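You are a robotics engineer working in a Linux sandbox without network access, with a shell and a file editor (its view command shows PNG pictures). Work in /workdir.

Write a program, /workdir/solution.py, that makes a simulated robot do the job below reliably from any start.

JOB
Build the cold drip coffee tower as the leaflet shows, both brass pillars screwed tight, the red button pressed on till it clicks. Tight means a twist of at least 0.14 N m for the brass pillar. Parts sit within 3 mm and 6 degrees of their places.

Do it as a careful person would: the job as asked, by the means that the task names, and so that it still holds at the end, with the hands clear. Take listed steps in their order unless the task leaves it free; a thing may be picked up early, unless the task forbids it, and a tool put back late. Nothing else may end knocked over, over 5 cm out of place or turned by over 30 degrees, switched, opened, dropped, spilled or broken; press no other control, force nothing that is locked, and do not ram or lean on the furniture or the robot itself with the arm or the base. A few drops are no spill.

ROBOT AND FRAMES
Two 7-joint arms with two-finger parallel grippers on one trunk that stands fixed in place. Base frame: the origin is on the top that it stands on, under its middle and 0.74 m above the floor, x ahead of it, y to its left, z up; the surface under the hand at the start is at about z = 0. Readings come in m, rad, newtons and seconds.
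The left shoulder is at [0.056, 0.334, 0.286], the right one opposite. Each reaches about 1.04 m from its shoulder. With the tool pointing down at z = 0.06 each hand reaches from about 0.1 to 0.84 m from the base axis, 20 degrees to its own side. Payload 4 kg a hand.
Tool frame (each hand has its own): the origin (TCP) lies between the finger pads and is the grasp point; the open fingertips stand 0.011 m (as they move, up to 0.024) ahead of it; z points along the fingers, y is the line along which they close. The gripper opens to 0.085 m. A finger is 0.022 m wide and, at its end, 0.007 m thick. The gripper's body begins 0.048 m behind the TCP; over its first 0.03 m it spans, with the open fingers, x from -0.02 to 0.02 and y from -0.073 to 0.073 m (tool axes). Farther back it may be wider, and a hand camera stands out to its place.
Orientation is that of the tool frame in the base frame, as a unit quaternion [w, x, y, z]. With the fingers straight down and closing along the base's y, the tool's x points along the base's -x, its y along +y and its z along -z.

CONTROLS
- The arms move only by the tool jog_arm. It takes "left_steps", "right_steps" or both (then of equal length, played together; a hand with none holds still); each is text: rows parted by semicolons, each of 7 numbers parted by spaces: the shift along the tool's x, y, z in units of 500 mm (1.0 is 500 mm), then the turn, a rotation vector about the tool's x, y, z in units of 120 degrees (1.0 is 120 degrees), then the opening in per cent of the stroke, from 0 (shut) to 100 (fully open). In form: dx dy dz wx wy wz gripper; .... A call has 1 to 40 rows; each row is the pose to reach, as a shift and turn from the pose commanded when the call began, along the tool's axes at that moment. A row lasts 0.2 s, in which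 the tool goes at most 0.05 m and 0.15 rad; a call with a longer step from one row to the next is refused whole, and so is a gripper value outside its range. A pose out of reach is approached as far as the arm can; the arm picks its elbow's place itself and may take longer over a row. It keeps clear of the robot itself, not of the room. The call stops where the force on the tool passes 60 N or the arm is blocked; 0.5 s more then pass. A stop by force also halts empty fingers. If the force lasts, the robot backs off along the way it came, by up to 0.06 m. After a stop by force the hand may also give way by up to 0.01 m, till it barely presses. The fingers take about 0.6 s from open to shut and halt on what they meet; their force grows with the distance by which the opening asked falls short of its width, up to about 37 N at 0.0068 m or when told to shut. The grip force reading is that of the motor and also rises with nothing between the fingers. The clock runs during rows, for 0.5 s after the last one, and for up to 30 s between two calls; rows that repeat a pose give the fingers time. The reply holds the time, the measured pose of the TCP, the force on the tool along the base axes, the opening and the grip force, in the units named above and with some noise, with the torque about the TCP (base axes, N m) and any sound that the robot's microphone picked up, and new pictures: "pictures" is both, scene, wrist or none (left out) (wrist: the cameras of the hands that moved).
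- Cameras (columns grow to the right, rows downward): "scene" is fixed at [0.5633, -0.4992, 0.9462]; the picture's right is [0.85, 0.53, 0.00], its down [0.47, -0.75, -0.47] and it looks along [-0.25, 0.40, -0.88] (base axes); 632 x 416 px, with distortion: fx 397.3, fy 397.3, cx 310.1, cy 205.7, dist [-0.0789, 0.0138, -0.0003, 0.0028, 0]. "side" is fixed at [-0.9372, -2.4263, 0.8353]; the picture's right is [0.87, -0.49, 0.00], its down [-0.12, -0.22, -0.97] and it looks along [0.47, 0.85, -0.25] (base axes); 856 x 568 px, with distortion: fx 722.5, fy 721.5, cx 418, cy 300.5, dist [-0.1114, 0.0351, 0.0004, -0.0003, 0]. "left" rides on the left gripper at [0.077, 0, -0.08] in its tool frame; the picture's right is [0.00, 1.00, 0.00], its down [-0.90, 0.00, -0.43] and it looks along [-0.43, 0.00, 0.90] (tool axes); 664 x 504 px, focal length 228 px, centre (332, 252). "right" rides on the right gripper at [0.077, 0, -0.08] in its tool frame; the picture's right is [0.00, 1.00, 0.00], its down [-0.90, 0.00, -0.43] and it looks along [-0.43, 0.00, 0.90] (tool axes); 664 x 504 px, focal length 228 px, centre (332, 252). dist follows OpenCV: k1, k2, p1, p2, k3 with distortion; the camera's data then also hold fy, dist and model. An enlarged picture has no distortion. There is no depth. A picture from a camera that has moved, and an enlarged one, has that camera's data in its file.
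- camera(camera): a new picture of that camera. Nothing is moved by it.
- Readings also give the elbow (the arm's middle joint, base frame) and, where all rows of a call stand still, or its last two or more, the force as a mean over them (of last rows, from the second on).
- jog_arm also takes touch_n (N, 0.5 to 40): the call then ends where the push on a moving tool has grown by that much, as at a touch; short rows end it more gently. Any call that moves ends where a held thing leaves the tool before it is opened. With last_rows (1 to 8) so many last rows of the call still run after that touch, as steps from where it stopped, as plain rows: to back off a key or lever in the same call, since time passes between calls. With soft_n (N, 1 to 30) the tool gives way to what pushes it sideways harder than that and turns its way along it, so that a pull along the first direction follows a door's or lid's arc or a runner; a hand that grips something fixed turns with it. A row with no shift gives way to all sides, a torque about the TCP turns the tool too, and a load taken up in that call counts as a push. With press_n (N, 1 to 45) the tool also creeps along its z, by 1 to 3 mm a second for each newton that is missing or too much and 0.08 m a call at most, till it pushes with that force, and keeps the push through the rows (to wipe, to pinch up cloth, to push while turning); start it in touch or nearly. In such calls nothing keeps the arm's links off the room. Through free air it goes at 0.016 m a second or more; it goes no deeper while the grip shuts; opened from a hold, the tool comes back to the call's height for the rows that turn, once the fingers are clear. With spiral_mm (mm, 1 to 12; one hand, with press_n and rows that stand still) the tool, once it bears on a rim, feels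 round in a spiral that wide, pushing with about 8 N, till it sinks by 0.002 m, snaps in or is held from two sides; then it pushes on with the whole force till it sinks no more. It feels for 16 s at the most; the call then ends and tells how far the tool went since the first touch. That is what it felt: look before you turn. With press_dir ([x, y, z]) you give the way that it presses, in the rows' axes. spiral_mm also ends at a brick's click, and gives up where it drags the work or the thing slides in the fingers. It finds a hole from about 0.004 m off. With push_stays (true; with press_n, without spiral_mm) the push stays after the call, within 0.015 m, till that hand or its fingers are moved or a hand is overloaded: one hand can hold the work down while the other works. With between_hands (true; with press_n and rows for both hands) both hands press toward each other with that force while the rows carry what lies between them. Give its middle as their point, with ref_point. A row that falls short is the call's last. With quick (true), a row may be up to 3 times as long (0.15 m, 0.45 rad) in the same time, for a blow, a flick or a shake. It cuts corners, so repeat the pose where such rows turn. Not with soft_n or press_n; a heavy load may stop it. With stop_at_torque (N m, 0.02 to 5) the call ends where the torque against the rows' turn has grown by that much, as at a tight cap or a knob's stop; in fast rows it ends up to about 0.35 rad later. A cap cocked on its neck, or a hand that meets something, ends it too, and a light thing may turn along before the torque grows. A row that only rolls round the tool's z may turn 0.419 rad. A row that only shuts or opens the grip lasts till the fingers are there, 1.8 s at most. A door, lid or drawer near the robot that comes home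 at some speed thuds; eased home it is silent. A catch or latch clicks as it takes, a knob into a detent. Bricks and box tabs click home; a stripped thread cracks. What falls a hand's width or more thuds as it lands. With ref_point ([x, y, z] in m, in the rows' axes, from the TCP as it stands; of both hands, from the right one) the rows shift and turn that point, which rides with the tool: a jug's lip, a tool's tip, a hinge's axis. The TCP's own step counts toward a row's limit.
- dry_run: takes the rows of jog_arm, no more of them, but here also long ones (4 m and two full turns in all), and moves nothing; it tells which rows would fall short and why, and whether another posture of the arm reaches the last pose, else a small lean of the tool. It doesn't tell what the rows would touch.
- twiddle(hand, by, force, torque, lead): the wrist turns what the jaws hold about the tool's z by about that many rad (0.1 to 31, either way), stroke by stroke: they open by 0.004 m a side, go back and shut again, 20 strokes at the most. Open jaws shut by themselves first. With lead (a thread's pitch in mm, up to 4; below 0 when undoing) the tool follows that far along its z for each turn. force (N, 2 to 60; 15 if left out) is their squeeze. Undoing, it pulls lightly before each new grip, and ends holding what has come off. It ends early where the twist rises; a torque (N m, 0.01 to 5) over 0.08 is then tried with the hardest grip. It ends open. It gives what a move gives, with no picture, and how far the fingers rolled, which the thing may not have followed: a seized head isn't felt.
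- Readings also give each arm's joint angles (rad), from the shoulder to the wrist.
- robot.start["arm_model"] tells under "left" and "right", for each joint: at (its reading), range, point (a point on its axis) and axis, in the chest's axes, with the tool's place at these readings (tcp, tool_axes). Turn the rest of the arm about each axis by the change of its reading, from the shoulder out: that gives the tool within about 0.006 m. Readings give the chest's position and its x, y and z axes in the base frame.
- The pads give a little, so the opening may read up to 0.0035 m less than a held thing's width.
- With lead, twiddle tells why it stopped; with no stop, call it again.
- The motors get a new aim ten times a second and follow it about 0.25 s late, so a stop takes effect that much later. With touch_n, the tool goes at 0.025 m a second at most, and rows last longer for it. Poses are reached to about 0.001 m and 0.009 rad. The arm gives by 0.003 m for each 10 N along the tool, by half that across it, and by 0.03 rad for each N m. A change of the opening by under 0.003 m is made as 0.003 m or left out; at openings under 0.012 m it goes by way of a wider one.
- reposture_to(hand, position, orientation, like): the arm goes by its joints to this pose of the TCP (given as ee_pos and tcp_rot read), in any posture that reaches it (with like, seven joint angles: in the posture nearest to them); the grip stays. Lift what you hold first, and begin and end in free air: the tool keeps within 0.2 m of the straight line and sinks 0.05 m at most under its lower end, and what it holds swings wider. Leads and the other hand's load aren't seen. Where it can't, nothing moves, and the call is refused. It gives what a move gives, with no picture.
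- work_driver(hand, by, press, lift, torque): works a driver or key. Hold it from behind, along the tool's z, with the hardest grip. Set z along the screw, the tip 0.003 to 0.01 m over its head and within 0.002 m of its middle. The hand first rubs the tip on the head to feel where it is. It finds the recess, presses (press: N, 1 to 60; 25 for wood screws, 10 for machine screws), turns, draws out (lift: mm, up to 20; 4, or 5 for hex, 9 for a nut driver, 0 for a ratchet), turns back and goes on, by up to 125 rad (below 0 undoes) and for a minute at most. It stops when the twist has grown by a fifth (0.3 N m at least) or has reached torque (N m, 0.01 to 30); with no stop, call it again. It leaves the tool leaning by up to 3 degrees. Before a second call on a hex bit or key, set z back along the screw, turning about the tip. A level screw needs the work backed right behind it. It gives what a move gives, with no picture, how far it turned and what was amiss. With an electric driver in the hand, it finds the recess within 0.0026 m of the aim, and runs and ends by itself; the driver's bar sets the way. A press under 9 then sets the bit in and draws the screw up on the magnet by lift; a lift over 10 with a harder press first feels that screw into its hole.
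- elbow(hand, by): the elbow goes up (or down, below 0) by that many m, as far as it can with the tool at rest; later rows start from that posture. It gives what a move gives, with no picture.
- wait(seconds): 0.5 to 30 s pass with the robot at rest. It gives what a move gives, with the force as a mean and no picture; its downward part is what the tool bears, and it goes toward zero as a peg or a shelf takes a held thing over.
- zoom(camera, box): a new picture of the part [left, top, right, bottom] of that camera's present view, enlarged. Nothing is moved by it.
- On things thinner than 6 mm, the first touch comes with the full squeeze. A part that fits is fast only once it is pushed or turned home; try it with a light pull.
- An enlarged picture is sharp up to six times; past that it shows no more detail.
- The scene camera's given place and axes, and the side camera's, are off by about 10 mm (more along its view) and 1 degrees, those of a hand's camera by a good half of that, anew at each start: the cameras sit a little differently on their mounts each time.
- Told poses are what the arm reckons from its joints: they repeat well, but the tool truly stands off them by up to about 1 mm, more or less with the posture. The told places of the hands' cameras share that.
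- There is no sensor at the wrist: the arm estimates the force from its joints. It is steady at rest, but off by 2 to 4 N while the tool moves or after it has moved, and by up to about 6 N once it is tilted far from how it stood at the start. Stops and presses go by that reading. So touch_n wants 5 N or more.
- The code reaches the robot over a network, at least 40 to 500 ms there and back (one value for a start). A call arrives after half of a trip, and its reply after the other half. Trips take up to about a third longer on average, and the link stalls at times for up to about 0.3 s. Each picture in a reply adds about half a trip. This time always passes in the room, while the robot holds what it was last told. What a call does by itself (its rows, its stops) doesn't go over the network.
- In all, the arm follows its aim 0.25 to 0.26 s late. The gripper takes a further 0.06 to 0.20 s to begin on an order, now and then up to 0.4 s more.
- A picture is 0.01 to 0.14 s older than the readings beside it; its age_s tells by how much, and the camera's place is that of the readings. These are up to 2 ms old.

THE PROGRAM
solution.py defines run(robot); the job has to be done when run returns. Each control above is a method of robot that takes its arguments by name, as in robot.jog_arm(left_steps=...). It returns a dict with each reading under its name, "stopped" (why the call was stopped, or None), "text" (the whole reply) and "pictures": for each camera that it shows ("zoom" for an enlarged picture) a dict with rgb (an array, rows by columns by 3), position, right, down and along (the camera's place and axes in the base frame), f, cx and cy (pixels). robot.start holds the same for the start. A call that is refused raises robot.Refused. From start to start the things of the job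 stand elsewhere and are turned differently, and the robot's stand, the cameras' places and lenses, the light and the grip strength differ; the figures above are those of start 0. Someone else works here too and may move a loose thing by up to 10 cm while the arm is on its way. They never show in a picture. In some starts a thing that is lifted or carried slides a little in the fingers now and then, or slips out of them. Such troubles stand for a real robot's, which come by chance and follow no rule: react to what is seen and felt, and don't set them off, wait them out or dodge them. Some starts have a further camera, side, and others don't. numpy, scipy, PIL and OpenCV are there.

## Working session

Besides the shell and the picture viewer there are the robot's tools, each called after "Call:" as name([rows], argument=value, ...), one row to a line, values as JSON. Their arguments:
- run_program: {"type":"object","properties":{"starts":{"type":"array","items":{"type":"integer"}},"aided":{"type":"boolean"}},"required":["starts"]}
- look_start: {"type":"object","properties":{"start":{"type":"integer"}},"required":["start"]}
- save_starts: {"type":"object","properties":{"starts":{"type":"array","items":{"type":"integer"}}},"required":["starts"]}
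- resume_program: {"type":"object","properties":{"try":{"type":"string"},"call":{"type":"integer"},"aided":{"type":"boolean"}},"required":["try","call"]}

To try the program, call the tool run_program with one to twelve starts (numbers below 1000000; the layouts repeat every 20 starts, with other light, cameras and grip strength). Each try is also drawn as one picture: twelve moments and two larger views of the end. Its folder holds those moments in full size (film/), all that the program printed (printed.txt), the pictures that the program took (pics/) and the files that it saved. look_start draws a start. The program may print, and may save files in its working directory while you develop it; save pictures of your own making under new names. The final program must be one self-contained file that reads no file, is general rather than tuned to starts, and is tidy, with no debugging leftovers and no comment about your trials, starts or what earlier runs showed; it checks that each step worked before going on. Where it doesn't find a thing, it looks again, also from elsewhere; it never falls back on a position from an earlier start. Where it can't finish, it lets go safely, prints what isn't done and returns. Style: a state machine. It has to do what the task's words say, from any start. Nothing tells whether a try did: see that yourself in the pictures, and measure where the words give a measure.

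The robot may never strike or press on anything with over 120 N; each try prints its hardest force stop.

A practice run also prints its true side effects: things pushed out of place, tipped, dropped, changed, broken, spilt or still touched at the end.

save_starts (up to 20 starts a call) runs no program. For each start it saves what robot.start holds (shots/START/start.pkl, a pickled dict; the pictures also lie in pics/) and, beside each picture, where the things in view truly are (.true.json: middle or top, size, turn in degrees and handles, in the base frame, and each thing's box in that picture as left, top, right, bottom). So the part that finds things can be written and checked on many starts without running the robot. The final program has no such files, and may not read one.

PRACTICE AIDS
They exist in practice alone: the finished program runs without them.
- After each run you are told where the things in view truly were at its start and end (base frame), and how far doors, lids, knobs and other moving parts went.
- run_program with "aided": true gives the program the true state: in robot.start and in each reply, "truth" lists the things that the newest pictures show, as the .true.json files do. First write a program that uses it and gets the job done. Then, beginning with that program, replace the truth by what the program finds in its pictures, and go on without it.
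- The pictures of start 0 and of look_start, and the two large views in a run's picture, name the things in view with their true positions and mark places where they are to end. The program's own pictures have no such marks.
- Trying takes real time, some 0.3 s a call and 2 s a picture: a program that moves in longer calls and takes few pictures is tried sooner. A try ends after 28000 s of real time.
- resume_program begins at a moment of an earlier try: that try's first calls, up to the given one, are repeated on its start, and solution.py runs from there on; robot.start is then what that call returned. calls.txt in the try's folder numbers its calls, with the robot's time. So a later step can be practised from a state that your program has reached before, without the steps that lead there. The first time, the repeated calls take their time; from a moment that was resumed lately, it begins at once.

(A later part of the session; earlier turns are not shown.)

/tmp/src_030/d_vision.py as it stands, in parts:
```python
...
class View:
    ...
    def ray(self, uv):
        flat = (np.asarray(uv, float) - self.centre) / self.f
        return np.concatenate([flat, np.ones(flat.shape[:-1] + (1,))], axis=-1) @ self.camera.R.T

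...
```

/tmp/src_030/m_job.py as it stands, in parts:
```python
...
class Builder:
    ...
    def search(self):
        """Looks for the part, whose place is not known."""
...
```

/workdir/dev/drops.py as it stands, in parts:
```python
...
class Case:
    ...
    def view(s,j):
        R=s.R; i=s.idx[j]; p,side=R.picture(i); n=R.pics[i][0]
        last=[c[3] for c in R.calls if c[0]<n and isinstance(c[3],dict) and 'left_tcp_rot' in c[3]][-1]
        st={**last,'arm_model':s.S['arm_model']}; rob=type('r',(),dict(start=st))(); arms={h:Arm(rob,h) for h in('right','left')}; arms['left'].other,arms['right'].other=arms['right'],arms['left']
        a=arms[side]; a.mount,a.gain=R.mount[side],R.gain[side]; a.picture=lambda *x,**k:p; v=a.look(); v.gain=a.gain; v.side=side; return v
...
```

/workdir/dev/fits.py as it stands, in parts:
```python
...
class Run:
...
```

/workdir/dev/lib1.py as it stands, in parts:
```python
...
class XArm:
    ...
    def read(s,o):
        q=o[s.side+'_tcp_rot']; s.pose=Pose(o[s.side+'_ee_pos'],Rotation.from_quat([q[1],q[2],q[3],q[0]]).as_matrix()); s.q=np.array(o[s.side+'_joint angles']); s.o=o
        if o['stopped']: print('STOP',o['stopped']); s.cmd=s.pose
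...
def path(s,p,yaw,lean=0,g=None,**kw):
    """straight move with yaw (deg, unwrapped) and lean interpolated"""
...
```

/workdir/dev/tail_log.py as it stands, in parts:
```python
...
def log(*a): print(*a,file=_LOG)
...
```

```bash
cd /workdir && cat src/m_job.py
```

```text
# ------------------------------------------------------------ state machine

TRIES_A_STEP = 14
TIGHT = 0.2


class State(enum.Enum):
    (CALIBRATE, SURVEY, CHOOSE, SEARCH, APPROACH, LOCATE, PICK, CARRY, SET_DOWN, ALIGN, INSERT, SCREW, CLICK, RELEASE,
     VERIFY, RECOVER, FINISH, DONE) = range(18)


FASTENING = {"pillar": State.SCREW, "button": State.CLICK}


class Goal(enum.Enum):
    """Where a grip can bring a part, and how little that is worth."""
    TOWER, STANDING, LYING = 0, 0.7, 3


class Builder:
    """Builds the tower. Each state is the method of its name, which returns the next state."""

    def __init__(self, robot):
        self.robot, self.scene = robot, Scene()
        self.arms = right, left = Arm(robot, "right"), Arm(robot, "left")
        right.other, left.other = left, right
        self.lookout = Lookout(self.arms, self.scene)
        self.arm, self.step, self.tries, self.fastened, self.misses = right, None, 0, False, []
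        self.part = self.plan = self.seat = self.placing = self.gate = None

    def run(self):
        """Goes from state to state. Each going back counts as a try of the step in hand."""
        state = State.CALIBRATE
        while state is not State.DONE:
            try:
                following = getattr(self, state.name.lower())()
            except (Trouble, ValueError, self.robot.Refused) as trouble:
                print(f"{self.step.name if self.step else 'start'}, {state.name.lower()}: {trouble}")
                if state in (State.APPROACH, State.PICK) and self.plan and not self.arm.load:
                    self.misses.append((self.arm, self.plan))
                following = State.DONE if state is State.FINISH else State.RECOVER if self.step else state
            self.tries += following.value <= state.value
            state = State.FINISH if self.tries > TRIES_A_STEP and following is not State.DONE else following

    # ........................................................ getting the part

    def calibrate(self):
        """Learns the hands' cameras and lifts the hands clear of all."""
        for arm in self.arms:
            arm.calibrate_camera()
            arm.go(arm.aim.lifted(max(0, 0.34 - arm.aim.p[2])))
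        return State.SURVEY

    def survey(self):
        """Looks over the whole table, and once more from elsewhere if something doesn't show."""
        missing = self.lookout.survey()
        if "base" in missing:
            self.tries += 4
            raise Trouble("the base is not to be seen")
        return State.SURVEY if set(missing) - {"leaflet", "ring"} and not self.tries else State.CHOOSE

    def choose(self):
        """Takes up the leaflet's next step."""
        scene = self.scene
        step = next((step for step in STEPS if step.name not in scene.tower), None)
        if step is None:
            return State.FINISH
        if step is not self.step:
            self.step, self.tries, self.fastened, self.misses = step, 0, False, []
        self.seat = scene.seated(step, scene.spots(step))
        if scene.lost_at is not None or not scene.parts(step.kind):
            return State.SEARCH
        self.part = min(scene.parts(step.kind), key=lambda part: norm(part.middle - self.seat.p))
        return State.APPROACH

    def search(self):
        """Looks for the part, whose place is not known."""
        thing = self.lookout.find_anew(self.step.kind, self.part)
        if not thing:
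            self.tries += 3
            raise Trouble("it is nowhere to be seen")
        self.scene.add(thing)
        self.part = self.scene.loose[-1]
        return State.APPROACH

    def approach(self):
        """Chooses the arm and the grip, best one that can also put the part in place, and brings the hand over it."""
        self.plan = None
        for arm in self.arms:
            self.scene.room(arm).raise_elbow()
        ways = [(self.effort(*way), way) for way in itertools.product(self.arms, stances_to(self.part), Goal)]
        for arm, stance, goal in best_first(ways, len(ways)):
            if self.can_take(arm, stance, goal) and self.reach_over(arm, stance):
                return State.LOCATE
        self.tries += 3
        raise Trouble("neither hand can get at it")

    def locate(self):
        """Looks from close by where the part and its neighbours are now."""
        return State.APPROACH if self.lookout.recheck(self.arm, self.part) else State.PICK

    def pick(self):
        """Closes the fingers on the part and lifts it, unless it only waits to be fastened."""
        arm, part, grip = self.arm, self.part, GRIPS[self.part.kind]
        arm.go(drawn_back(part.pose * self.plan.hold, part.top + 0.012))
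        if not self.lookout.measure_part(arm, part) and self.tries < TRIES_A_STEP / 2:
            raise Trouble("it doesn't show from just before the fingers")
        grasp = part.pose * self.plan.hold
        grasp = grasp.lifted(max(0, MM - self.scene.room(arm).headroom(grasp, grip.width * MM)))
        arm.settle(drawn_back(grasp, part.top + 0.008))
        if arm.jog(arm.line(arm.aim, grasp, 0.005), touch_n=12):
            if norm(arm.pose.p - grasp.p) > 0.004:
                raise Trouble("the fingers met something on their way")
            arm.go(arm.aim.lifted(0.002))
        arm.grip((grip.width - grip.squeeze) * MM)
        held, self.part = arm.pose.inverse() * part.pose, self.scene.take(part)
        if not -4.5 < arm.opening / MM - grip.width < 2 or not arm.holding:
            self.scene.lost_at = part.middle
            raise Trouble(f"the fingers closed to {arm.opening / MM:.0f} mm, not on it")
        arm.load, arm.slid = self.part.at(held.moved(-EY * held.apply(UP * grip.tips * MM)[1])), 0.0
        if part.kind in FASTENING and norm(part.pose.p - self.seat.p) < 0.01 and part.pose.tilt < 0.15:
            arm.lower(arm.aim.p[2] - 0.003)
            return FASTENING[part.kind]
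        arm.go(picked_up(part, arm.aim), step=0.015)
        return State.CARRY

    # ..................................................... putting it in place

    def carry(self):
        """Brings the part over the tower, a little aside so that the camera sees where it is to go."""
        arm, lookout = self.arm, self.lookout
        lookout.measure_load(arm)
        self.seat = self.scene.seated(self.step, self.scene.spots(self.step))
        rows = self.way_to_tower() or lookout.park(arm.other, arm.pose.p) and self.way_to_tower()
        if not rows:
            self.misses.append((arm, self.plan))
            return State.SET_DOWN
        arm.travel(rows)
        lookout.watch(arm.other, np.mean(self.scene.spots(self.step), axis=0))
        return State.ALIGN

    def set_down(self):
        """Stands or lays the part on a free place of the table, or else puts it back, to take it anew."""
        arm, room = self.arm, self.scene.room(self.arm)
        places = [place for goal in (Goal.STANDING, Goal.LYING) for place in self.places(arm, arm.load, goal)]
        for place in (*places, self.part.pose):
            hands = placings(room, arm.load, place)
            found = room.route([(hand.lifted(0.02 + arm.slack), arm.opening, [hand]) for hand in hands])
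            if found:
                place = hands[found[0]] * arm.load.pose
                arm.travel(found[1])
                self.lookout.measure_load(arm)
                hand = place * arm.load.pose.inverse()
                arm.settle(hand.lifted(arm.aim.p[2] - hand.p[2]))
                arm.lower(hand.p[2] - 0.003)
                self.scene.add(self.part.at(place))
                self.let_go(TRAVEL_HEIGHT)
                return State.CHOOSE
        raise Trouble("the hand finds no way to put it down")

    def align(self):
        """Measures the mates, brings the part just over them and measures how it sits in the fingers."""
        arm, step, lookout = self.arm, self.step, self.lookout
        lookout.measure_load(arm)
        if lookout.track_tower(arm):
            return State.CARRY
        self.seat = self.scene.seated(step, [lookout.measure_mate(arm, mate) for mate in step.mates])
        self.gate = self.seat.lifted(step.guided * MM)
        if step.gate:
            self.gate = Pose(lookout.measure_mate(arm, step.gate) - UP * LID_BORE, self.seat.R)
        hover = self.hand_for(self.gate).lifted(0.008)
        arm.settle(hover.lifted(max(0, arm.aim.p[2] - hover.p[2])), ROW_SHIFT)
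        if arm.lower(hover.p[2], 0.005):
            arm.go(arm.aim.lifted(0.008))
        lookout.measure_load(arm, from_side=True)
        return State.INSERT

    def insert(self):
        """Lowers the part into its place until it bears, and feels for the way in where it bears too soon."""
        arm, step = self.arm, self.step
        arm.settle(self.hand_for(self.gate).lifted(0.003), touch_n=12)
        arm.heard = ""
        if step.gate:
            self.feed(self.gate.lifted(-0.008), 0)
            arm.settle(self.hand_for(self.seat).lifted((step.guided + 3) * MM), 0.003)
        end = self.seat.lifted(step.short * MM)
        lacking = self.lowest_tips() - finger_tips(self.hand_for(end), arm.opening)
        if lacking < 0:
            self.feed(end, min(0.004 + max(0, arm.slid), -lacking))
        elif arm.lower(self.hand_for(end).p[2] + lacking):
            raise Trouble("it met the chamber's rim")
        return FASTENING.get(step.kind, State.RELEASE)

    def screw(self):
        """Turns the pillar down its stud until it is tight. A leaning hand can't, and takes it anew."""
        arm = self.arm
        arm.load = None
        for _ in range(5 if angle_between(arm.pose.axis, -UP) < 0.12 else 0):
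            stop = arm.command(self.robot.twiddle, hand=arm.side, by=31, force=20, torque=TIGHT, lead=1.5)
            arm.asked, self.fastened = arm.opening, "torque asked" in (stop or "")
            if self.fastened or arm.opening < 0.01 or arm.pose.p[2] < (self.seat * self.plan.hold).p[2] - 0.006:
                break
        return State.RELEASE

    def click(self):
        """Presses the button onto the rod until it has snapped on. If it doesn't, it is put down and taken anew."""
        arm = self.arm
        for push in (12, 22, 32):
            if "snap" not in arm.heard:
                arm.lower(arm.aim.p[2] - 0.006 - 0.0003 * push, touch=push)
        self.fastened |= "snap" in arm.heard
        if self.fastened:
            return State.RELEASE
        arm.go(arm.aim.lifted(FIRST_LIFT), step=0.01)
        return State.SET_DOWN

    def release(self):
        """Opens the fingers and draws the hand up and away."""
        self.let_go(max(self.scene.top, self.part.at(self.seat).top) + 0.02)
        return State.VERIFY

    def verify(self):
        """Sees whether the part sits where it should; in doubt, again from another side, as the tower stands now."""
        arm, part = self.arm, self.part.at(self.seat)
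        on_tower = self.scene.platform.pose.inverse() * self.seat
        arm.grip(FULL_OPENING)
        for widely in (False, True):
            if widely:
                self.lookout.hover(arm, part.middle, (60, -60, 120, -120, 0))
                self.lookout.refit_tower(arm, LIKELY, part)
                self.seat = part.pose = self.scene.platform.pose * on_tower
            seen, sure = self.lookout.inspect(arm, part, widely)
            if sure > 0.15 and sits(seen, part, self.scene.platform) and self.fastened == (part.kind in FASTENING):
                self.scene.tower[self.step.name] = part.at(settled(seen, part))
                return State.CHOOSE
        if sure > 0.2:
            self.scene.loose.append(seen)
        else:
            self.scene.lost_at = part.middle
        raise Trouble("it isn't firmly in its place yet")

    # ....................................................... mishaps, the end

    def recover(self):
        """Draws the hand back, with the part if it still has it. A part that won't go in is taken anew."""
        arm = self.arm
        if arm.load and arm.holding:
            arm.go(arm.aim.lifted(np.clip(self.scene.top + 0.04 - arm.held.bottom, 0, 0.05)), step=0.01)
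            return State.SET_DOWN if self.tries % 3 == 2 and arm.load.kind != "rod" else State.CARRY
        if arm.load and norm((arm.held.pose.p - self.seat.p)[:2]) < 0.015:
            return State.RELEASE
        if arm.load:
            self.scene.lost_at, arm.load = arm.held.middle, None
        arm.grip(max(arm.opening, GRIPS[self.step.kind].width * MM + LET_GO))
        arm.go(drawn_back(arm.aim, TRAVEL_HEIGHT))
        return State.CHOOSE

    def finish(self):
        """Tells what is left undone, puts down what a hand still holds and clears the hands."""
        left = [step.name for step in STEPS if step.name not in self.scene.tower]
        print("Not done: " + ", ".join(left) if left else "The tower is built.")
        if self.arm.load:
            try:
                self.set_down()
            except Trouble:
                self.arm.lower(0.025, 0.005)
                self.let_go(TRAVEL_HEIGHT)
        for arm in self.arms:
            self.lookout.park(arm)
        return State.DONE

    # ................................................................ helpers

    def effort(self, arm, stance, goal):
        """What speaks against a way of taking the part: an odd stance, a lesser goal, the far arm, earlier misses."""
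        missed = sum(0.2 + 0.3 * (plan.stance == stance) for tried, plan in self.misses if tried is arm)
        inward = (self.seat.p - self.part.middle) @ arm.outward
        odd = abs(stance.lean) + 25 * abs(stance.along) + 6 * (stance.gap == SNUG)
        return odd + goal.value + 0.55 * inward + missed

    def places(self, arm, load, goal):
        """The poses in which the part, held as that load, would be at a goal."""
        if goal is Goal.TOWER:
            return [self.seat]
        free = free_places(self.scene, arm, self.part)
        if goal is Goal.STANDING:
            return [upright(place) for place in free if load.kind != "rod"]
        return [laid_down(load, place) for place in free if self.part.pose.tilt > ON_ITS_SIDE and load.shape.round]

    def can_take(self, arm, stance, goal):
        """Whether the hand, in that stance, could take the part and bring it to the goal."""
        room = self.scene.room(arm, self.part, alone=True)
        plans = grips(room, self.part, stance, self.misses)
        if not plans:
            return False
        load, floor = Thing(self.step.kind, plans[0].hold.inverse()), self.lowest_tips() * (goal is Goal.TOWER)
        return (any(placings(room, load, place, floor) for place in self.places(arm, load, goal)[:3])
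                and self.way_to_part(arm, plans, alone=True))

    def reach_over(self, arm, stance):
        """Brings the hand over the part, if a way is free once the other hand watches the tower or is parked."""
        scene, lookout = self.scene, self.lookout
        for make_way, spot in ((lookout.watch, np.mean(scene.spots(self.step), axis=0)), (lookout.park, self.part.middle)):
            make_way(arm.other, spot)
            plans = grips(scene.room(arm, self.part), self.part, stance, self.misses)
            found = self.way_to_part(arm, plans)
            if found:
                self.arm, self.plan = arm, plans[found[0]]
                arm.travel(found[1], self.plan.opening)
                return True
        return False

    def way_to_part(self, arm, plans, alone=False):
        goals = [(lookout_over(self.part, plan.hold), plan.opening, [grasp, picked_up(self.part, grasp)])
                 for plan in plans for grasp in [self.part.pose * plan.hold]]
        return self.scene.room(arm, alone=alone).route(goals)

    def way_to_tower(self):
        """Chooses how the hand is to stand at the part's place. Returns the rows that lead near it, if any do."""
        arm, room, goals = self.arm, self.scene.room(self.arm), []
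        for hand in placings(room, arm.load, self.seat, self.lowest_tips()):
            over = hand.lifted(self.scene.top + 0.01 + arm.slack - min(self.seat.p[2], hand_corners(hand, 0)[:, 2].min()))
            ahead, beside = unit(np.cross(over.R[:, 1], UP)), over.R[:, 1]
            plain = self.part.shape.round and over.R[2, 0] < 0.85
            asides = [0.06 * ahead] if plain else [0.03 * ahead + side * beside for side in (0.06, -0.06)]
            goals += [(over.moved(aside), arm.opening, [over, hand]) for aside in asides
                      if room.gap(over.moved(aside), arm.opening, arm.load) > 0.008]
        found = room.route(goals)
        if found:
            self.placing = goals[found[0]][2][-1] * arm.load.pose
        return found and found[1]

    def hand_for(self, place):
        """The pose of the hand that has its load at a place, turned about its axis as was planned."""
        spin = wrap(self.placing.yaw - place.yaw)
        if not self.part.shape.round:
            spin = np.pi * round(spin / np.pi)
        return place.turned(UP * spin) * self.arm.load.pose.inverse()

    def lowest_tips(self):
        """How low the finger tips may go: they don't fit into the chamber with the filter."""
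        return self.scene.tower["chamber"].top + 1.5 * MM if self.step.kind == "filter" else 0.0

    def feed(self, place, beyond):
        """Lowers the load to a place, or up to so much farther until it bears. Where it bears too soon, and not
        because it has slid in the fingers, the hand feels for the way in."""
        def early():
            return arm.pose.p[2] - self.hand_for(place).p[2] - 0.2 * abs(arm.slid)

        arm = self.arm
        for _ in range(2):
            if not arm.lower(self.hand_for(place).p[2] - beyond) or early() < 1.5 * MM:
                return
            self.lookout.measure_load(arm)
            if early() < 1.5 * MM:
                return
            arm.jog([arm.aim] * 3, press_n=10, spiral_mm=3, press_dir=[float(x) for x in -arm.aim.R[2]])
            if early() < 3.5 * MM:
                return
        raise Trouble(f"it stays {early() / MM:.0f} mm above its place")

    def let_go(self, height):
        """Opens the fingers a little and lifts the hand until all of it is above a height."""
        arm = self.arm
        arm.load = None
        arm.grip(GRIPS[self.step.kind].width * MM + LET_GO)
        arm.go(arm.aim.lifted(max(0, height - hand_corners(arm.aim, arm.opening)[:, 2].min())), step=0.02)


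def sits(seen, meant, platform):
    """Whether a part is seen in the place that is meant for it, over its mate or on the tower's axis."""
    aside = min(norm((seen.middle - other.middle)[:2]) for other in (meant, platform))
    above = (seen.middle - meant.middle)[2]
    return (aside < (2.2 if seen.kind == "coaster" else 3) * MM and seen.pose.tilt < 0.09
            and -5 * MM < above < (5 if seen.kind == "rod" else 2.7) * MM)


def settled(seen, meant):
    """The pose to note for a part in its place: as it is seen where it has play, else as it is meant."""
    if seen.kind in ("pillar", "finial"):
        return meant.pose
    return Pose([*seen.pose.p[:2], meant.pose.p[2]], seen.pose.R if seen.kind == "rod" else meant.pose.R)


def run(robot):
    Builder(robot).run()
```

```bash
cd /workdir && cat src/i_steps.py src/j_scene.py src/k_plans.py
```

```text
# ------------------------------------------------------------ leaflet's steps

class Grip(NamedTuple):
    """Where a part is taken, in mm: the heights between which the fingers hold it, and its width there.
    They are asked to close by the squeeze more."""
    tips: float
    top: float
    width: float
    squeeze: float = 8

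    @property
    def span(self):
        """How far (m) the part can slide in the fingers before it leaves them."""
        return (self.top - self.tips + 3) * MM


GRIPS = {
    "coaster": Grip(3.5, 9, 58), "carafe": Grip(16, 36, 56), "collar": Grip(6, 14, 46, 5), "deck": Grip(-2, 8, 60),
    "pillar": Grip(30, 66, 18), "chamber": Grip(22, 52, 42), "filter": Grip(35, 43, 12), "spreader": Grip(6, 13, 46),
    "finial": Grip(3, 14, 18), "seat": Grip(28, 39, 19.6), "rod": Grip(40, 83, 5.2), "stand": Grip(40, 83, 5.2),
    "tank": Grip(18, 46, 58), "lid": Grip(12, 20, 19.6), "button": Grip(4, 14, 16),
}


class Mate(NamedTuple):
    """The spot that takes a part: on what an earlier step built, where on that (mm) and how far round it to look."""
    step: str
    x: float
    z: float
    radius: float

    @property
    def focus(self):
        return np.array([self.x, 0, self.z]) * MM, self.radius * MM


class Step(NamedTuple):
    """A part and its mates. In mm: how far below them it ends, over how much of that way it is guided,
    and how far short of its place it stands after a light push. A gate is a mate that it passes on its way."""
    name: str
    kind: str
    mates: tuple
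    depth: float
    guided: float
    short: float = 0
    gate: Mate = None


STUDS = Mate("base", -SPAN, 121, 24), Mate("base", SPAN, 121, 24)
PINS = Mate("first pillar", 0, 87, 24), Mate("second pillar", 0, 87, 24)
CHAMBER_RIM = Mate("chamber", 0, 52, 26)
ROD_TIP = Mate("rod", 0, 85, 14)
STEPS = (
    Step("coaster", "coaster", (Mate("base", 0, 20.3, 38),), 2.3, 2.3),
    Step("carafe", "carafe", (Mate("coaster", 0, 9, 32),), 2.8, 2.8),
    Step("collar", "collar", (Mate("carafe", 0, 56, 26),), 6.8, 6.8),
    Step("lower deck", "deck", STUDS, 21, 21),
    Step("first pillar", "pillar", STUDS[:1], 13, 13, 4.5),
    Step("second pillar", "pillar", STUDS[1:], 13, 13, 4.5),
    Step("chamber", "chamber", (Mate("lower deck", 0, 8, 45),), 14, 14),
    Step("filter", "filter", (CHAMBER_RIM,), 48, 48),
    Step("spreader", "spreader", (CHAMBER_RIM,), 6, 6),
    Step("upper deck", "deck", PINS, 20.2, 20.2),
    Step("first finial", "finial", PINS[:1], 12.2, 12.2),
    Step("second finial", "finial", PINS[1:], 12.2, 12.2),
    Step("seat", "seat", (Mate("upper deck", 0, 8, 45),), 22.2, 22.2),
    Step("rod", "rod", (Mate("seat", 0, 40, 18),), 28.5, 28.5),
    Step("tank", "tank", (Mate("seat", 0, 40, 32),), 13.8, 13.8),
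    Step("lid", "lid", (Mate("tank", 0, 46, 33),), 7, 7, gate=ROD_TIP),
    Step("button", "button", (ROD_TIP,), 9, 9, 4.5),
)
LID_BORE = 6 * MM


# ----------------------------------------------------------------- the table

PLAIN, SURE, LIKELY = 0.56, 0.4, 0.25
SEARCH_ORDER = ("leaflet mat mat base deck deck coaster tank collar chamber spreader seat pillar pillar filter "
                "finial finial button lid stand carafe ring").split()


class Scene:
    """What is known of the table: the things that stay, the loose parts and the tower as far as it is built."""

    def __init__(self):
        self.fixed, self.loose, self.tower, self.lost_at = [], [], {}, None
        self.low, self.high = np.array([-0.06, -0.6]), np.array([0.66, 0.62])

    def things(self, *without):
        return [thing for thing in (*self.fixed, *self.loose, *self.tower.values()) if thing not in without]

    def room(self, arm, *without, alone=False):
        """The room that an arm has; alone, the other arm is thought away."""
        return Room(arm, self.things(*without), self.high + 0.01, alone)

    def off_support(self, thing):
        """Whether a thing rests on something other than what its kind usually has under it."""
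        return abs(support_height(self.fixed, thing.middle[None], thing.kind)[0] - thing.bottom) > 3.5 * MM

    def rest(self, thing):
        """Puts a thing that was measured a little off the table, a mat or its bars onto them.

        So too one that was measured farther off, if it stands with nothing else near to rest on.
        """
        part, tilt = thing.kind in GRIPS, thing.pose.tilt
        alone = part and thing.kind not in ON_BARS and tilt < 0.15 and self.clearance(thing, thing.middle[None])[0] > 0
        if tilt < 0.04 or alone:
            thing.pose = upright(thing.pose.p, thing.pose.yaw)
        for kind in (thing.kind, "any") * part:
            off = support_height(self.fixed, thing.middle[None], kind)[0] - thing.bottom
            if abs(off) < 3.5 * MM or alone:
                thing.pose = thing.pose.lifted(off)

    def clearance(self, part, places, height=0.0):
        """How far the part, at each of the places and seen from above, keeps from all that rises over a height.

        On a mat's edge it has no room at all.
        """
        things = [thing for thing in self.things(part) if thing.top > height]
        solid = [thing.pose.apply(thing.shape.points)[:, :2] for thing in things if thing.kind != "mat"]
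        room = cKDTree(np.concatenate([ROBOT_FEET, *solid])).query(places[:, :2])[0] - part.shape.size
        for mat in (thing for thing in things if thing.kind == "mat"):
            room[np.abs(mat.shape.outside(mat.pose.local(places))) < part.shape.size + 0.006] = 0
        return room

    def add(self, thing):
        self.rest(thing)
        for socket in [other for other in self.fixed if other.kind == "socket"]:
            if thing.kind == "rod" and thing.pose.tilt < 0.3 and norm(thing.pose.p - socket.pose.p) < 0.025:
                self.fixed.remove(socket)
                thing = Thing("stand", socket.pose)
        if thing.kind == "base":
            self.tower["base"] = thing
        else:
            (self.loose if thing.kind in GRIPS else self.fixed).append(thing)

    def parts(self, kind):
        """The loose parts of a kind; the stand is the rod in its socket."""
        return [thing for thing in self.loose if kind == ("rod" if thing.kind == "stand" else thing.kind)]

    def take(self, thing):
        """Takes a part off the table and returns it."""
        self.loose.remove(thing)
        if thing.kind != "stand":
            return thing
        self.fixed.append(Thing("socket", thing.pose))
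        return Thing("rod", thing.pose)

    def relocate(self, thing, pose):
        """Notes a loose thing's new pose, turned about its axis as little as its shape allows."""
        if thing.shape.round:
            pose = Pose(pose.p, shortest_turn(thing.pose.axis, pose.axis) @ thing.pose.R)
        else:
            pose = pose * upright((0, 0, 0), np.pi * (pose.R[:, 0] @ thing.pose.R[:, 0] < 0))
        thing.pose = pose
        self.rest(thing)

    def around(self, place, radius):
        """The corners of the piece of table round a place."""
        return np.maximum(place[:2] - radius, self.low), np.minimum(place[:2] + radius, self.high)

    @property
    def boards(self):
        return [thing for thing in self.tower.values() if not thing.shape.round]

    @property
    def platform(self):
        return self.boards[-1]

    @property
    def top(self):
        return max(thing.top for thing in self.tower.values())

    def move_tower(self, thing, pose):
        """Takes the whole tower along with one of its parts, which was seen at a new pose."""
        change = pose * thing.pose.inverse()
        for part in self.tower.values():
            part.pose = change * part.pose

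    def spots(self, step):
        """Where the step's mates are."""
        return [self.tower[mate.step].pose.apply(mate.focus[0]) for mate in step.mates]

    def seated(self, step, spots):
        """The pose in which the step's part ends."""
        yaw = np.arctan2(*(spots[-1] - spots[0])[1::-1])
        return upright(np.mean(spots, axis=0) - UP * step.depth * MM, yaw)


# --------------------------------------------------------- choosing the grips

LEANS = np.radians([0, -8, 8, -17, 17, -32, 32, 45, -55, -72, -90])
LEANS_IF_LYING = np.radians([-44, -63, -108, -122, -135])
OFF_CENTRE = 0, -0.03, 0.03, -0.062, 0.062
ROOMY, SNUG = 0.002, -0.001
LET_GO = 0.012
FIRST_LIFT = 0.04
ON_ITS_SIDE, ON_ITS_HEAD = 1.0, 2.4


class Stance(NamedTuple):
    """How the hand stands to a part: its lean from the part's axis, how far along the part from its usual grip,
    and the least gap that the boxes round it keep from other things."""
    lean: float
    along: float
    gap: float


class Plan(NamedTuple):
    """How a part is to be taken: the hand's pose in the part's frame, its stance, and its opening on the way there."""
    hold: Pose
    stance: Stance
    opening: float


def stances_to(part):
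    """The stances to try. A part that lies on its side has more of them, and a long one is also taken by its foot."""
    leans, shifts = LEANS, (0,) if part.shape.round else OFF_CENTRE
    if part.shape.round and ON_ITS_SIDE < part.pose.tilt < ON_ITS_HEAD:
        leans = *LEANS, *LEANS_IF_LYING
        shifts = (0, -GRIPS[part.kind].tips * MM) if part.kind in ("pillar", "rod") else (0,)
    return [Stance(*each) for each in itertools.product(leans, shifts, (ROOMY, SNUG))]


def hold_on(part, spin, lean):
    """The tool's pose in the frame of a part that it grips, spun about the part's axis and leaning from it.

    A part on its head is taken from its other end; a slim one by the middle of the tips, so that it can be laid down.
    """
    grip, axes, inverted = GRIPS[part.kind], tool_axes(spin, lean), part.pose.tilt > ON_ITS_HEAD
    aside = 0 if inverted and grip.width < 22 else np.clip(lean / 0.5, -1, 1) * 7 * MM
    past = np.interp(abs(lean), [0.8, np.pi / 2], [0, 6 * MM])
    tips = np.array([aside, 0, finger_reach(grip.width * MM) - past])
    hold = Pose(UP * (grip.tips + 4.5 * abs(np.sin(lean))) * MM - axes @ tips, axes)
    return hold.turned(EX * np.pi * inverted, UP * (grip.tips + grip.top) / 2 * MM)


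def bites(part, hold):
    """Whether enough of the part lies between the pads."""
    grip = GRIPS[part.kind]
    line = hold.local(UP * np.arange(max(grip.tips, 0) + 0.5, grip.top)[:, None] * MM)
    between = np.abs(line / MM - (0, 0, finger_reach(grip.width * MM) / MM - 18.5)) < (11.5, 2, 18.5)
    return between.all(axis=1).sum() >= min(10, len(line) * (0.3 if part.pose.tilt > ON_ITS_HEAD else 0.55))


def spins_of(part):
    """The turns about a part's axis that make no difference to it."""
    if not part.shape.round:
        return 0, np.pi
    return np.arctan2(part.pose.R[2, 1], part.pose.R[2, 0]) + np.radians(np.arange(0, 360, 10))


def drawn_back(pose, height):
    """The pose, drawn back along its fingers until their tips are at a height."""
    return pose.moved(backward(pose) * max(0, height + 0.025 - pose.p[2]))


def picked_up(part, grasp, share=1):
    """The hand's pose after a share of the first lift: straight up, or with a fallen part back along the fingers."""
    return grasp.moved(share * FIRST_LIFT * (backward(grasp) if part.pose.tilt > ON_ITS_SIDE else UP))


def lookout_over(part, hold):
    """The pose from which the hand sees a part, and then goes straight to it."""
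    return drawn_back(part.pose * hold, max(TRAVEL_HEIGHT, part.top + 0.03))


def turning(arm, goal):
    """What it costs the arm to turn its hand to a pose: the turn itself, and nearness to the wrist's limit."""
    reach = goal.p - arm.chain.hand * goal.axis - arm.chain.shoulder
    yaw = Pose(R=shortest_turn(goal.axis, -UP) @ goal.R @ POINTING_DOWN).yaw
    wrist = wrap(yaw - np.arctan2(reach[1], reach[0]) - np.pi) * -arm.outward[1]
    return 0.4 * abs(wrist - arm.posture[6]) + 3 * max(0, abs(wrist) - 2.1)


def best_first(costed, count=24):
    return [each for _, each in sorted(costed, key=lambda pair: pair[0])[:count]]


def grips(room, part, stance, misses=()):
    """The ways to take the part that leave the hand room, the best first; those like an earlier miss come late."""
    def floor(pose):
        return hand_corners(pose, width)[:, 2].min() - MM

    arm, width, plans = room.arm, GRIPS[part.kind].width * MM, []
    shift = stance.along * (UP if part.shape.round else EX)
    for spin in spins_of(part):
        grasp = part.pose * hold_on(part, spin, stance.lean).moved(shift)
        lifts = max(0, MM - room.headroom(grasp, width)) + np.arange(7) * MM if grasp.axis[2] < -0.5 else ()
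        lift = next((up for up in lifts if room.gap(grasp.lifted(up), width, floor=floor(grasp) + up) > stance.gap), None)
        if lift is None:
            continue
        grasp = grasp.lifted(lift)
        hold = part.pose.inverse() * grasp
        if not bites(part, hold.moved(-shift)) or not room.reaches(grasp):
            continue
        missed = sum(tried is arm and abs(plan.hold.R[:, 1] @ hold.R[:, 1]) > 0.9 for tried, plan in misses)
        way_in = [grasp, *arm.line(grasp, lookout_over(part, hold), 0.025)]
        gap_out = min(room.gap(picked_up(part, grasp, share), width, floor=floor(grasp)) for share in (0, 0.5, 1))
        for slack in (0.024, 0.012, 0.007):
            opening = min(width + slack, FULL_OPENING)
            gap = min(gap_out, *(room.gap(pose, opening, floor=floor(grasp)) for pose in way_in))
            if gap > stance.gap and room.headroom(grasp, opening) > 0:
                cost = turning(arm, grasp) + 150 * (0.024 - slack) + 300 * (lift - min(gap, 0.015)) + 5 * missed
                plans.append((cost, Plan(hold, stance, opening)))
                break
    return best_first(plans)


def placings(room, load, place, floor=0.0):
    """The poses of the hand, with a load at a place, that leave it room, the best first.

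    The hand goes no lower than the floor.
    """
    arm, width, found = room.arm, GRIPS[load.kind].width * MM, []
    for spin in spins_of(load.at(upright(place.p))):
        hand = place.turned(UP * spin) * load.pose.inverse()
        low = hand.lifted(max(0, floor - finger_tips(hand, width)))
        if low.axis[2] > 0.05 or room.headroom(low, width) < 0.5 * MM or not room.reaches(low):
            continue
        gap = min(room.gap(low.lifted(up), opening, floor=hand_corners(low, width)[:, 2].min() + 2 * MM)
                  for up in (0, 0.015, 0.03, 0.06) for opening in (width, width + LET_GO))
        if gap > ROOMY:
            found.append((turning(arm, hand) - 400 * min(gap, 0.012), hand))
    return best_first(found)


def laid_down(load, place):
    """The pose in which a load lies on its side at a place, with the hand above it."""
    tilt = min(load.shape.fallen_tilts(), key=lambda tilt: abs(tilt - np.pi / 2))
    x, y, _ = load.pose.inverse().axis
    lying = load.at(Pose(R=turn(EY * tilt) @ turn(-UP * np.arctan2(y, x))))
    return lying.pose.moved(place - [*lying.middle[:2], lying.bottom - MM])


def free_places(scene, arm, part):
    """A few level places to put a part on: far from other things, most of all from tall ones, and from each other,
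    within the arm's reach and best within both arms'."""
    places = ground_grid((0.14, scene.low[1] + 0.1), scene.high - 0.08, 0.02).reshape(-1, 3)
    places[:, 2] = support_height(scene.fixed, places, "part")
    room, room_above = scene.clearance(part, places), scene.clearance(part, places, 0.08)
    handy = [np.abs(norm((places - each.chain.shoulder)[:, :2]) - 0.47) < 0.16 for each in (arm, arm.other)]
    cost = norm(places - part.middle) - 8 * np.minimum(room, 0.06) - 8 * np.minimum(room_above, 0.16) - 0.3 * handy[1]
    usable, chosen = (room > 0.03) & handy[0], []
    for place in places[usable][np.argsort(cost[usable])]:
        if len(chosen) < 6 and all(norm(place - other) > 0.06 for other in chosen):
            chosen.append(place)
    return chosen
```

```bash
cd /workdir && cat > dev/lost.py <<'E'
"""every search for a lost part (real slips and forced drops) as an offline case"""
exec(open('/workdir/dev/drops.py').read())
def lost_cases(*patterns):
    for pattern in patterns:
      for d in sorted(glob.glob(f'/workdir/runs/{pattern}')):
        if not os.path.exists(d+'/log.txt'): continue
        L=open(d+'/log.txt').read(); R=None; seen=-99
        for m in re.finditer(r'^search ((?:\w+ )+?)(right|left) #(\d+).*\n((?:  .*\n)*)',L,re.M):
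            if 'find_anew' not in m[4]: continue
            R=R or Run(os.path.basename(d)); c=Case(R,m[1].strip(),int(m[3]),'search',np.zeros(3)); c.log=m[4]; yield c
def four(c):
    V=[c.view(j) for j in range(4)]; v=V[1]; r=v.ray(v.size/2); c.at=v.camera.p-r*v.camera.p[2]/r[2]; return V
if __name__=='__main__' and len(sys.argv)>1 and sys.argv[1]=='list':
    for c in lost_cases('026_*','027_*','028_*','029_*','030_*'):
        print(c.R.d[-12:],c.n,c,'|',' ;'.join(l.strip()[:75] for l in c.log.splitlines() if l.startswith(('  search','  near','  !!')))[:260])
E
python3 dev/lost.py list
```

```text
029_start101 328 01 first finial search at [0. 0. 0.] -> ? | search finial 0.64 finial[282.8 -95.2  10.3] lean[53.1 21.4] [4s]
029_start102 434 02 tank search at [0. 0. 0.] -> ? | search tank 0.76 tank[ 122.6 -199.6   -0.8] lean[ 0.1 -0.1] [3s]
029_start106 292 06 upper deck search at [0. 0. 0.] -> ? | 
029_start112 295 12 upper deck search at [0. 0. 0.] -> ? | search deck 0.72 deck[421.5 285.8  14. ] lean[-7.2 -0.7] yaw 92.9 [5s]
029_start112 573 12 button search at [0. 0. 0.] -> ? | search button 0.00  [0s] ;search button 0.00  [0s] ;search button 0.00  [0s] ;search button 0.00  [0s] ;search button 0.00  [0s] ;!! Trouble it is nowhere to be seen
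030_start109 232 09 filter search at [0. 0. 0.] -> ? | search filter 0.24 filter[297.5 -44.6  18.9] lean[-31.1  45.4] [6s] ;near 0.27 filter[297.4 -44.7  19.1] lean[-30.9  45.5] ;search filter 0.16 filter[435.  162.4  43.9] lean[-2.2 -2. ] [6s] ;near 0.06 filter[462.7 180.8  18.4] lean[-52.8 -16.4] ;search filter 
030_start114 178 14 second pillar search at [0. 0. 0.] -> ? | 
030_start114 438 14 tank search at [0. 0. 0.] -> ? | search tank 0.63 tank[ 151.5 -137.8   29.6] lean[-44.1  36.5] [5s]
030_start118 94 18 collar search at [0. 0. 0.] -> ? | search collar 0.81 collar[ 216.7 -450.     1.1] lean[ 0.3 -0.5] [5s]
030_start119 68 19 carafe search at [0. 0. 0.] -> ? | 
```

```bash
cd /workdir && grep -A6 "^search" runs/026_start81/log.txt | cut -c1-160 | head -50; grep -h "DROP\|OUTCOME" runs/026_*/log.txt | cut -c1-150 | head -120
```

```text
search coaster right #47 t125.2 real365 cpu51 mb303
  TRUTH [((223, -58, 23), 8, -136.0)]
  search coaster 0.00  [2s]
  search coaster 0.70 coaster[223.  -58.5  16.6] lean[-6.1 -3.3] [1s]
== approach coaster right #52 t125.2 real381 cpu54 mb303
  plan right yaw -121 open 82 q [ 0.49  0.23 -0.73  2.26  0.39  0.65 -0.48]
locate coaster right #54 t141.5 real400 cpu56 mb303
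--
search carafe right #94 t210.6 real569 cpu61 mb303
  TRUTH [((367, -404, 36), 0, 98.0)]
  search carafe 0.41 carafe[ 366.3 -403.5    8.1] lean[-0.1 -0.1] [12s]
  near 0.62 carafe[ 365.9 -403.4    7.8] lean[ 0.1 -0.3]
== approach carafe right #100 t210.6 real608 cpu70 mb303
  plan right yaw 120 open 80 q [-0.21  0.24  0.04  2.15 -0.02  0.76 -0.79]
locate carafe right #101 t227.0 real614 cpu72 mb303
--
search collar right #141 t288.9 real763 cpu78 mb303
  TRUTH [((359, -163, 15), 0, 116.0)]
  search collar 0.79 collar[ 357.9 -162.1    7.3] lean[-1.  -0.6] [2s]
== approach collar right #146 t288.9 real779 cpu80 mb303
  plan right yaw 140 open 70 q [ 0.23  0.32 -0.36  2.06  0.16  0.79 -1.37]
locate collar right #147 t297.9 real788 cpu82 mb303
  fit#149 refind collar[ 357.9 -163.     8. ] lean[0. 0.] d[ 0.  -0.9 -0. ] tool-d[0.6 0.7 0. ] ev[0.88]
--
search lower deck left #187 t362.0 real934 cpu85 mb303
  TRUTH [((260, 332, 20), 0, -92.0), ((349, 322, 20), 0, -93.0)]
  search deck 0.72 deck[259.7 331.7  19.1] lean[ 0.  -0.4] yaw 87.7 [5s]
== approach lower deck left #192 t362.0 real952 cpu89 mb303
  #195 t385.8 elbow {'hand': 'left', 'by': 0.023576843147223192} p[503.6 274.8 339.9] F[0.0, 1.0, 0.5] w85.3 g0.0 
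  plan right yaw -92 open 84 q [ 1.07  1.07 -0.67  0.73  0.58  1.47  0.03]
locate lower deck right #197 t398.4 real998 cpu91 mb303
--
search chamber left #298 t790.3 real1889 cpu101 mb303
  TRUTH [((-149, -46, 25), 98, -1.0)]
  search chamber 0.04 chamber[ 295.3 -103.9    2.7] lean[-0.6  0.5] [3s]
  search chamber 0.00  [0s]
  search chamber 0.00  [0s]
  search chamber 0.11 chamber[68.8 38.1 13.9] lean[25.7 16.8] [16s]
  !! Trouble it is nowhere to be seen
--
search chamber left #329 t854.8 real2022 cpu120 mb303
  #332 t863.7 elbow {'hand': 'right', 'by': 0.018507338948346663} p[433.9 -18.5 309.5] F[0.9, 1.4, -0.1] w85.3 g0.1 
  search chamber 0.10 chamber[ 49.2 550.2  15.9] lean[ 39.6 -33.1] [14s]
  !! Trouble it is nowhere to be seen
recover chamber left #353 t893.7 real2112 cpu135 mb303
search chamber left #355 t911.5 real2133 cpu135 mb303
  search chamber 0.13 chamber[72.2 36.3  2.2] lean[5.6 1.6] [14s]
  !! Trouble it is nowhere to be seen
recover chamber left #378 t947.8 real2218 cpu149 mb303
search chamber left #380 t964.9 real2237 cpu149 mb303
  DROP coaster #45 carry row 32 at [222.7 -58.9 181.2]
OUTCOME coaster ok
  DROP carafe #92 carry row 3 at [ 333.8 -333.8  169.4]
OUTCOME carafe ok
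  DROP collar #139 carry row 2 at [ 359.2 -162.3  206.8]
OUTCOME collar ok
  DROP lower deck #185 carry row 2 at [262.9 391.1 205.4]
OUTCOME lower deck ok
OUTCOME first pillar plain
OUTCOME second pillar plain
  DROP chamber #296 carry row 9 at [194.8  47.4 281.9]
OUTCOME chamber FAILED [((-149, -46, 25), 98, -1.0)]
  DROP upper deck #415 carry row 1 at [348.7 321.5 218.7]
OUTCOME upper deck ok
  DROP first finial #469 carry row 2 at [347.5 -63.5 256.7]
OUTCOME first finial ok
  DROP second finial #516 carry row 0 at [296.3 214.3 157.2]
OUTCOME second finial ok
  DROP seat #567 carry row 1 at [ 347.9 -319.   254.3]
OUTCOME seat ok
  DROP rod #612 carry row 3 at [ 304. -351.  251.]
OUTCOME rod FAILED [((351, -409, 11), 90, 12.0)]
  DROP tank #642 carry row 11 at [ 194.9 -388.7  320. ]
OUTCOME tank FAILED [((265, -361, 37), 90, 134.0)]
  DROP coaster #44 pick row 1 at [180.7 209.   78.4]
OUTCOME coaster ok
  DROP carafe #90 carry row 2 at [ 82.8 -98.4 216.7]
OUTCOME carafe ok
  DROP collar #139 carry row 2 at [ 512.9 -305.   209.1]
OUTCOME collar ok
  DROP lower deck #215 pick row 2 at [240.2 434.6  75.1]
OUTCOME lower deck ok
OUTCOME first pillar plain
  DROP second pillar #290 pick row 1 at [339.1 252.7 102. ]
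OUTCOME second pillar ok
  DROP chamber #337 carry row 11 at [127.5  61.2 323.9]
OUTCOME chamber FAILED [((240, 147, 24), 98, -159.0)]
  DROP upper deck #366 carry row 0 at [330.8 373.1 182.3]
OUTCOME upper deck ok
  DROP first finial #410 pick row 1 at [264.5 249.7  75.9]
OUTCOME first finial ok
  DROP second finial #459 pick row 1 at [187.5 388.9  77.7]
OUTCOME second finial ok
  DROP seat #508 carry row 9 at [254.9 -96.4 333.1]
OUTCOME seat ok
  DROP rod #554 carry row 0 at [ 315.4 -336.   194.2]
OUTCOME rod FAILED [((315, -337, 50), 0, -87.0)]
  DROP tank #609 carry row 10 at [149.7   3.6 283.6]
  DROP coaster #41 carry row 1 at [319.3 176.  161.6]
OUTCOME coaster ok
  DROP carafe #98 carry row 10 at [334.2  43.  214.9]
OUTCOME carafe FAILED [((197, -6, 28), 90, -28.0)]
  DROP lower deck #215 carry row 3 at [360.9 335.7 205.1]
OUTCOME lower deck ok
  DROP first pillar #262 carry row 0 at [470.5 195.7 201.5]
OUTCOME first pillar ok
  DROP second pillar #311 pick row 1 at [470.9 250.6 102. ]
OUTCOME second pillar ok
  DROP chamber #359 carry row 1 at [ 479.8 -306.9  237.8]
OUTCOME chamber ok
  DROP filter #404 carry row 2 at [ 380.5 -153.3  199.9]
OUTCOME filter ok
  DROP spreader #449 pick row 2 at [458.8 106.3  67.4]
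OUTCOME spreader ok
  DROP upper deck #495 pick row 1 at [465.4 371.3  72.8]
OUTCOME upper deck ok
  DROP first finial #542 pick row 2 at [395.3 250.3  75.6]
OUTCOME first finial ok
  DROP second finial #589 carry row 2 at [135.7 164.8 175.9]
OUTCOME second finial ok
  DROP seat #635 pick row 2 at [217.  -78.8  91.7]
OUTCOME seat ok
  DROP rod #680 carry row 5 at [ 353.7 -199.   237.3]
OUTCOME rod FAILED [((353, 87, 299), 176, -42.0)]
  DROP tank #799 carry row 15 at [328.  -72.9 280.4]
  DROP coaster #41 carry row 3 at [222.2 224.6 205.4]
OUTCOME coaster ok
  DROP carafe #86 carry row 8 at [152.1  81.7 197.5]
OUTCOME carafe ok
  DROP collar #187 carry row 3 at [306.4  -4.9 206.6]
OUTCOME collar ok
  DROP lower deck #232 carry row 2 at [276.  481.1 204.9]
OUTCOME lower deck ok
  DROP first pillar #278 pick row 1 at [370.4 244.9 102.6]
OUTCOME first pillar ok
  DROP second pillar #328 carry row 12 at [262.2 180.1 297.5]
OUTCOME second pillar FAILED [((330, 119, 286), 0, -120.0)]
  DROP coaster #42 pick row 1 at [308.9 209.   78.9]
OUTCOME coaster ok
  DROP carafe #86 carry row 3 at [258.6 -15.  177.5]
OUTCOME carafe ok
  DROP collar #131 carry row 4 at [353.3  16.8 207.2]
OUTCOME collar ok
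  DROP lower deck #177 carry row 3 at [364.6 345.9 205. ]
OUTCOME lower deck ok
OUTCOME first pillar plain
  DROP second pillar #252 carry row 2 at [436.9 236.6 200.4]
OUTCOME second pillar ok
  DROP chamber #438 carry row 3 at [309.1 -64.1 204.8]
OUTCOME chamber FAILED [((348, 1, 25), 98, 83.0)]
  DROP upper deck #567 pick row 1 at [459.8 381.2  72.8]
OUTCOME upper deck ok
  DROP first finial #613 carry row 3 at [485.4 105.2 307.2]
OUTCOME first finial ok
  DROP second finial #659 carry row 0 at [396.9 270.9 157.3]
OUTCOME second finial ok
  DROP seat #705 carry row 16 at [350.4  77.6 292.1]
OUTCOME seat ok
  DROP rod #754 carry row 2 at [ 401.  -303.   203.6]
OUTCOME rod FAILED [((376, -369, 9), 99, -25.0)]
  DROP tank #779 carry row 1 at [ 342.5 -313.4  167.7]
  DROP coaster #44 carry row 2 at [299.7 194.  167.1]
OUTCOME coaster ok
  DROP carafe #86 pick row 1 at [109.  205.7  76.2]
OUTCOME carafe ok
  DROP collar #134 carry row 11 at [244.  155.7 184.2]
OUTCOME collar ok
  DROP lower deck #210 pick row 2 at [325.8 410.2  72.9]
OUTCOME lower deck ok
  DROP first pillar #257 pick row 1 at [424.2 238.6 101.8]
```

```bash
cd /workdir && cat > dev/lost.py <<'E'
"""every first search for a lost part (real slips and forced drops) as an offline case"""
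exec(open('/workdir/dev/drops.py').read())
KNOWN={('029_start101',328):((283,-95,9),90),('030_start109',232):((286,-28,12),106),('030_start114',438):((151,-138,29),90)}
def lost_cases(*patterns):
    for pattern in patterns:
      for d in sorted(glob.glob(f'/workdir/runs/{pattern}')):
        if not os.path.exists(d+'/log.txt'): continue
        L=open(d+'/log.txt').read(); R=None; last=None
        for m in re.finditer(r'^search ((?:\w+ )+?)(right|left) #(\d+).*\n((?:  .*\n)*)',L,re.M):
            R=R or Run(os.path.basename(d)); c=Case(R,m[1].strip(),int(m[3]),'search',np.zeros(3)); c.log=m[4]
            t=re.search(r'TRUTH (.*)',m[4]); c.truths=ast.literal_eval(t[1]) if t else [KNOWN[os.path.basename(d),c.n]] if (os.path.basename(d),c.n) in KNOWN else []
            if len(c.idx)<4 or R.pics[c.idx[1]][1]!='zoom' or c.S.get('lost_at') is not None and 0: continue
            if last==c.name and 'nowhere' in lastlog: lastlog=m[4]; continue
            last,lastlog=c.name,m[4]
            yield c
def four(c):
    V=[c.view(j) for j in range(4)]; v=V[1]; r=v.ray(v.size/2); c.at=v.camera.p-r*v.camera.p[2]/r[2]; return V
if __name__=='__main__' and len(sys.argv)>1 and sys.argv[1]=='list':
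    for c in lost_cases('026_*','029_*','030_*'):
        if any(20<t[1] for t in c.truths) or 'nowhere' in c.log: print(c.R.d[-12:],c.n,c.name,c.truths,'|',' '.join(l.split()[0][0]+(l.split()[2] if l[2]!='!' else '') for l in c.log.splitlines() if l.startswith(('  search','  near','  !!')))[:260])
E
python3 dev/lost.py list
```

```text
/026_start81 329 chamber [] | s0.10 !
/026_start81 679 tank [] | s0.46 ntank[ s0.00 !
/026_start83 143 carafe [] | s0.47 ncarafe[617.8 s0.40 ncarafe[646.8 s0.29 ncarafe[199.2 !
/026_start85 472 chamber [] | s0.27 nchamber[321.7 s0.09 !
/026_start87 164 collar [] | s0.07 !
/026_start89 135 carafe [] | s0.49 ncarafe[584.6 s0.38 ncarafe[649.3 s0.34 ncarafe[124.1 !
029_start101 328 first finial [((283, -95, 9), 90)] | s0.64
029_start112 573 button [] | s0.00 s0.00 s0.00 s0.00 s0.00 !
030_start109 232 filter [((286, -28, 12), 106)] | s0.24 nfilter[297.4 s0.16 nfilter[462.7 s0.08 s0.20 nfilter[296.2 s0.05 s0.25 nfilter[353.8 s0.00 s0.16 nfilter[ s0.14 !
030_start114 438 tank [((151, -138, 29), 90)] | s0.63
```

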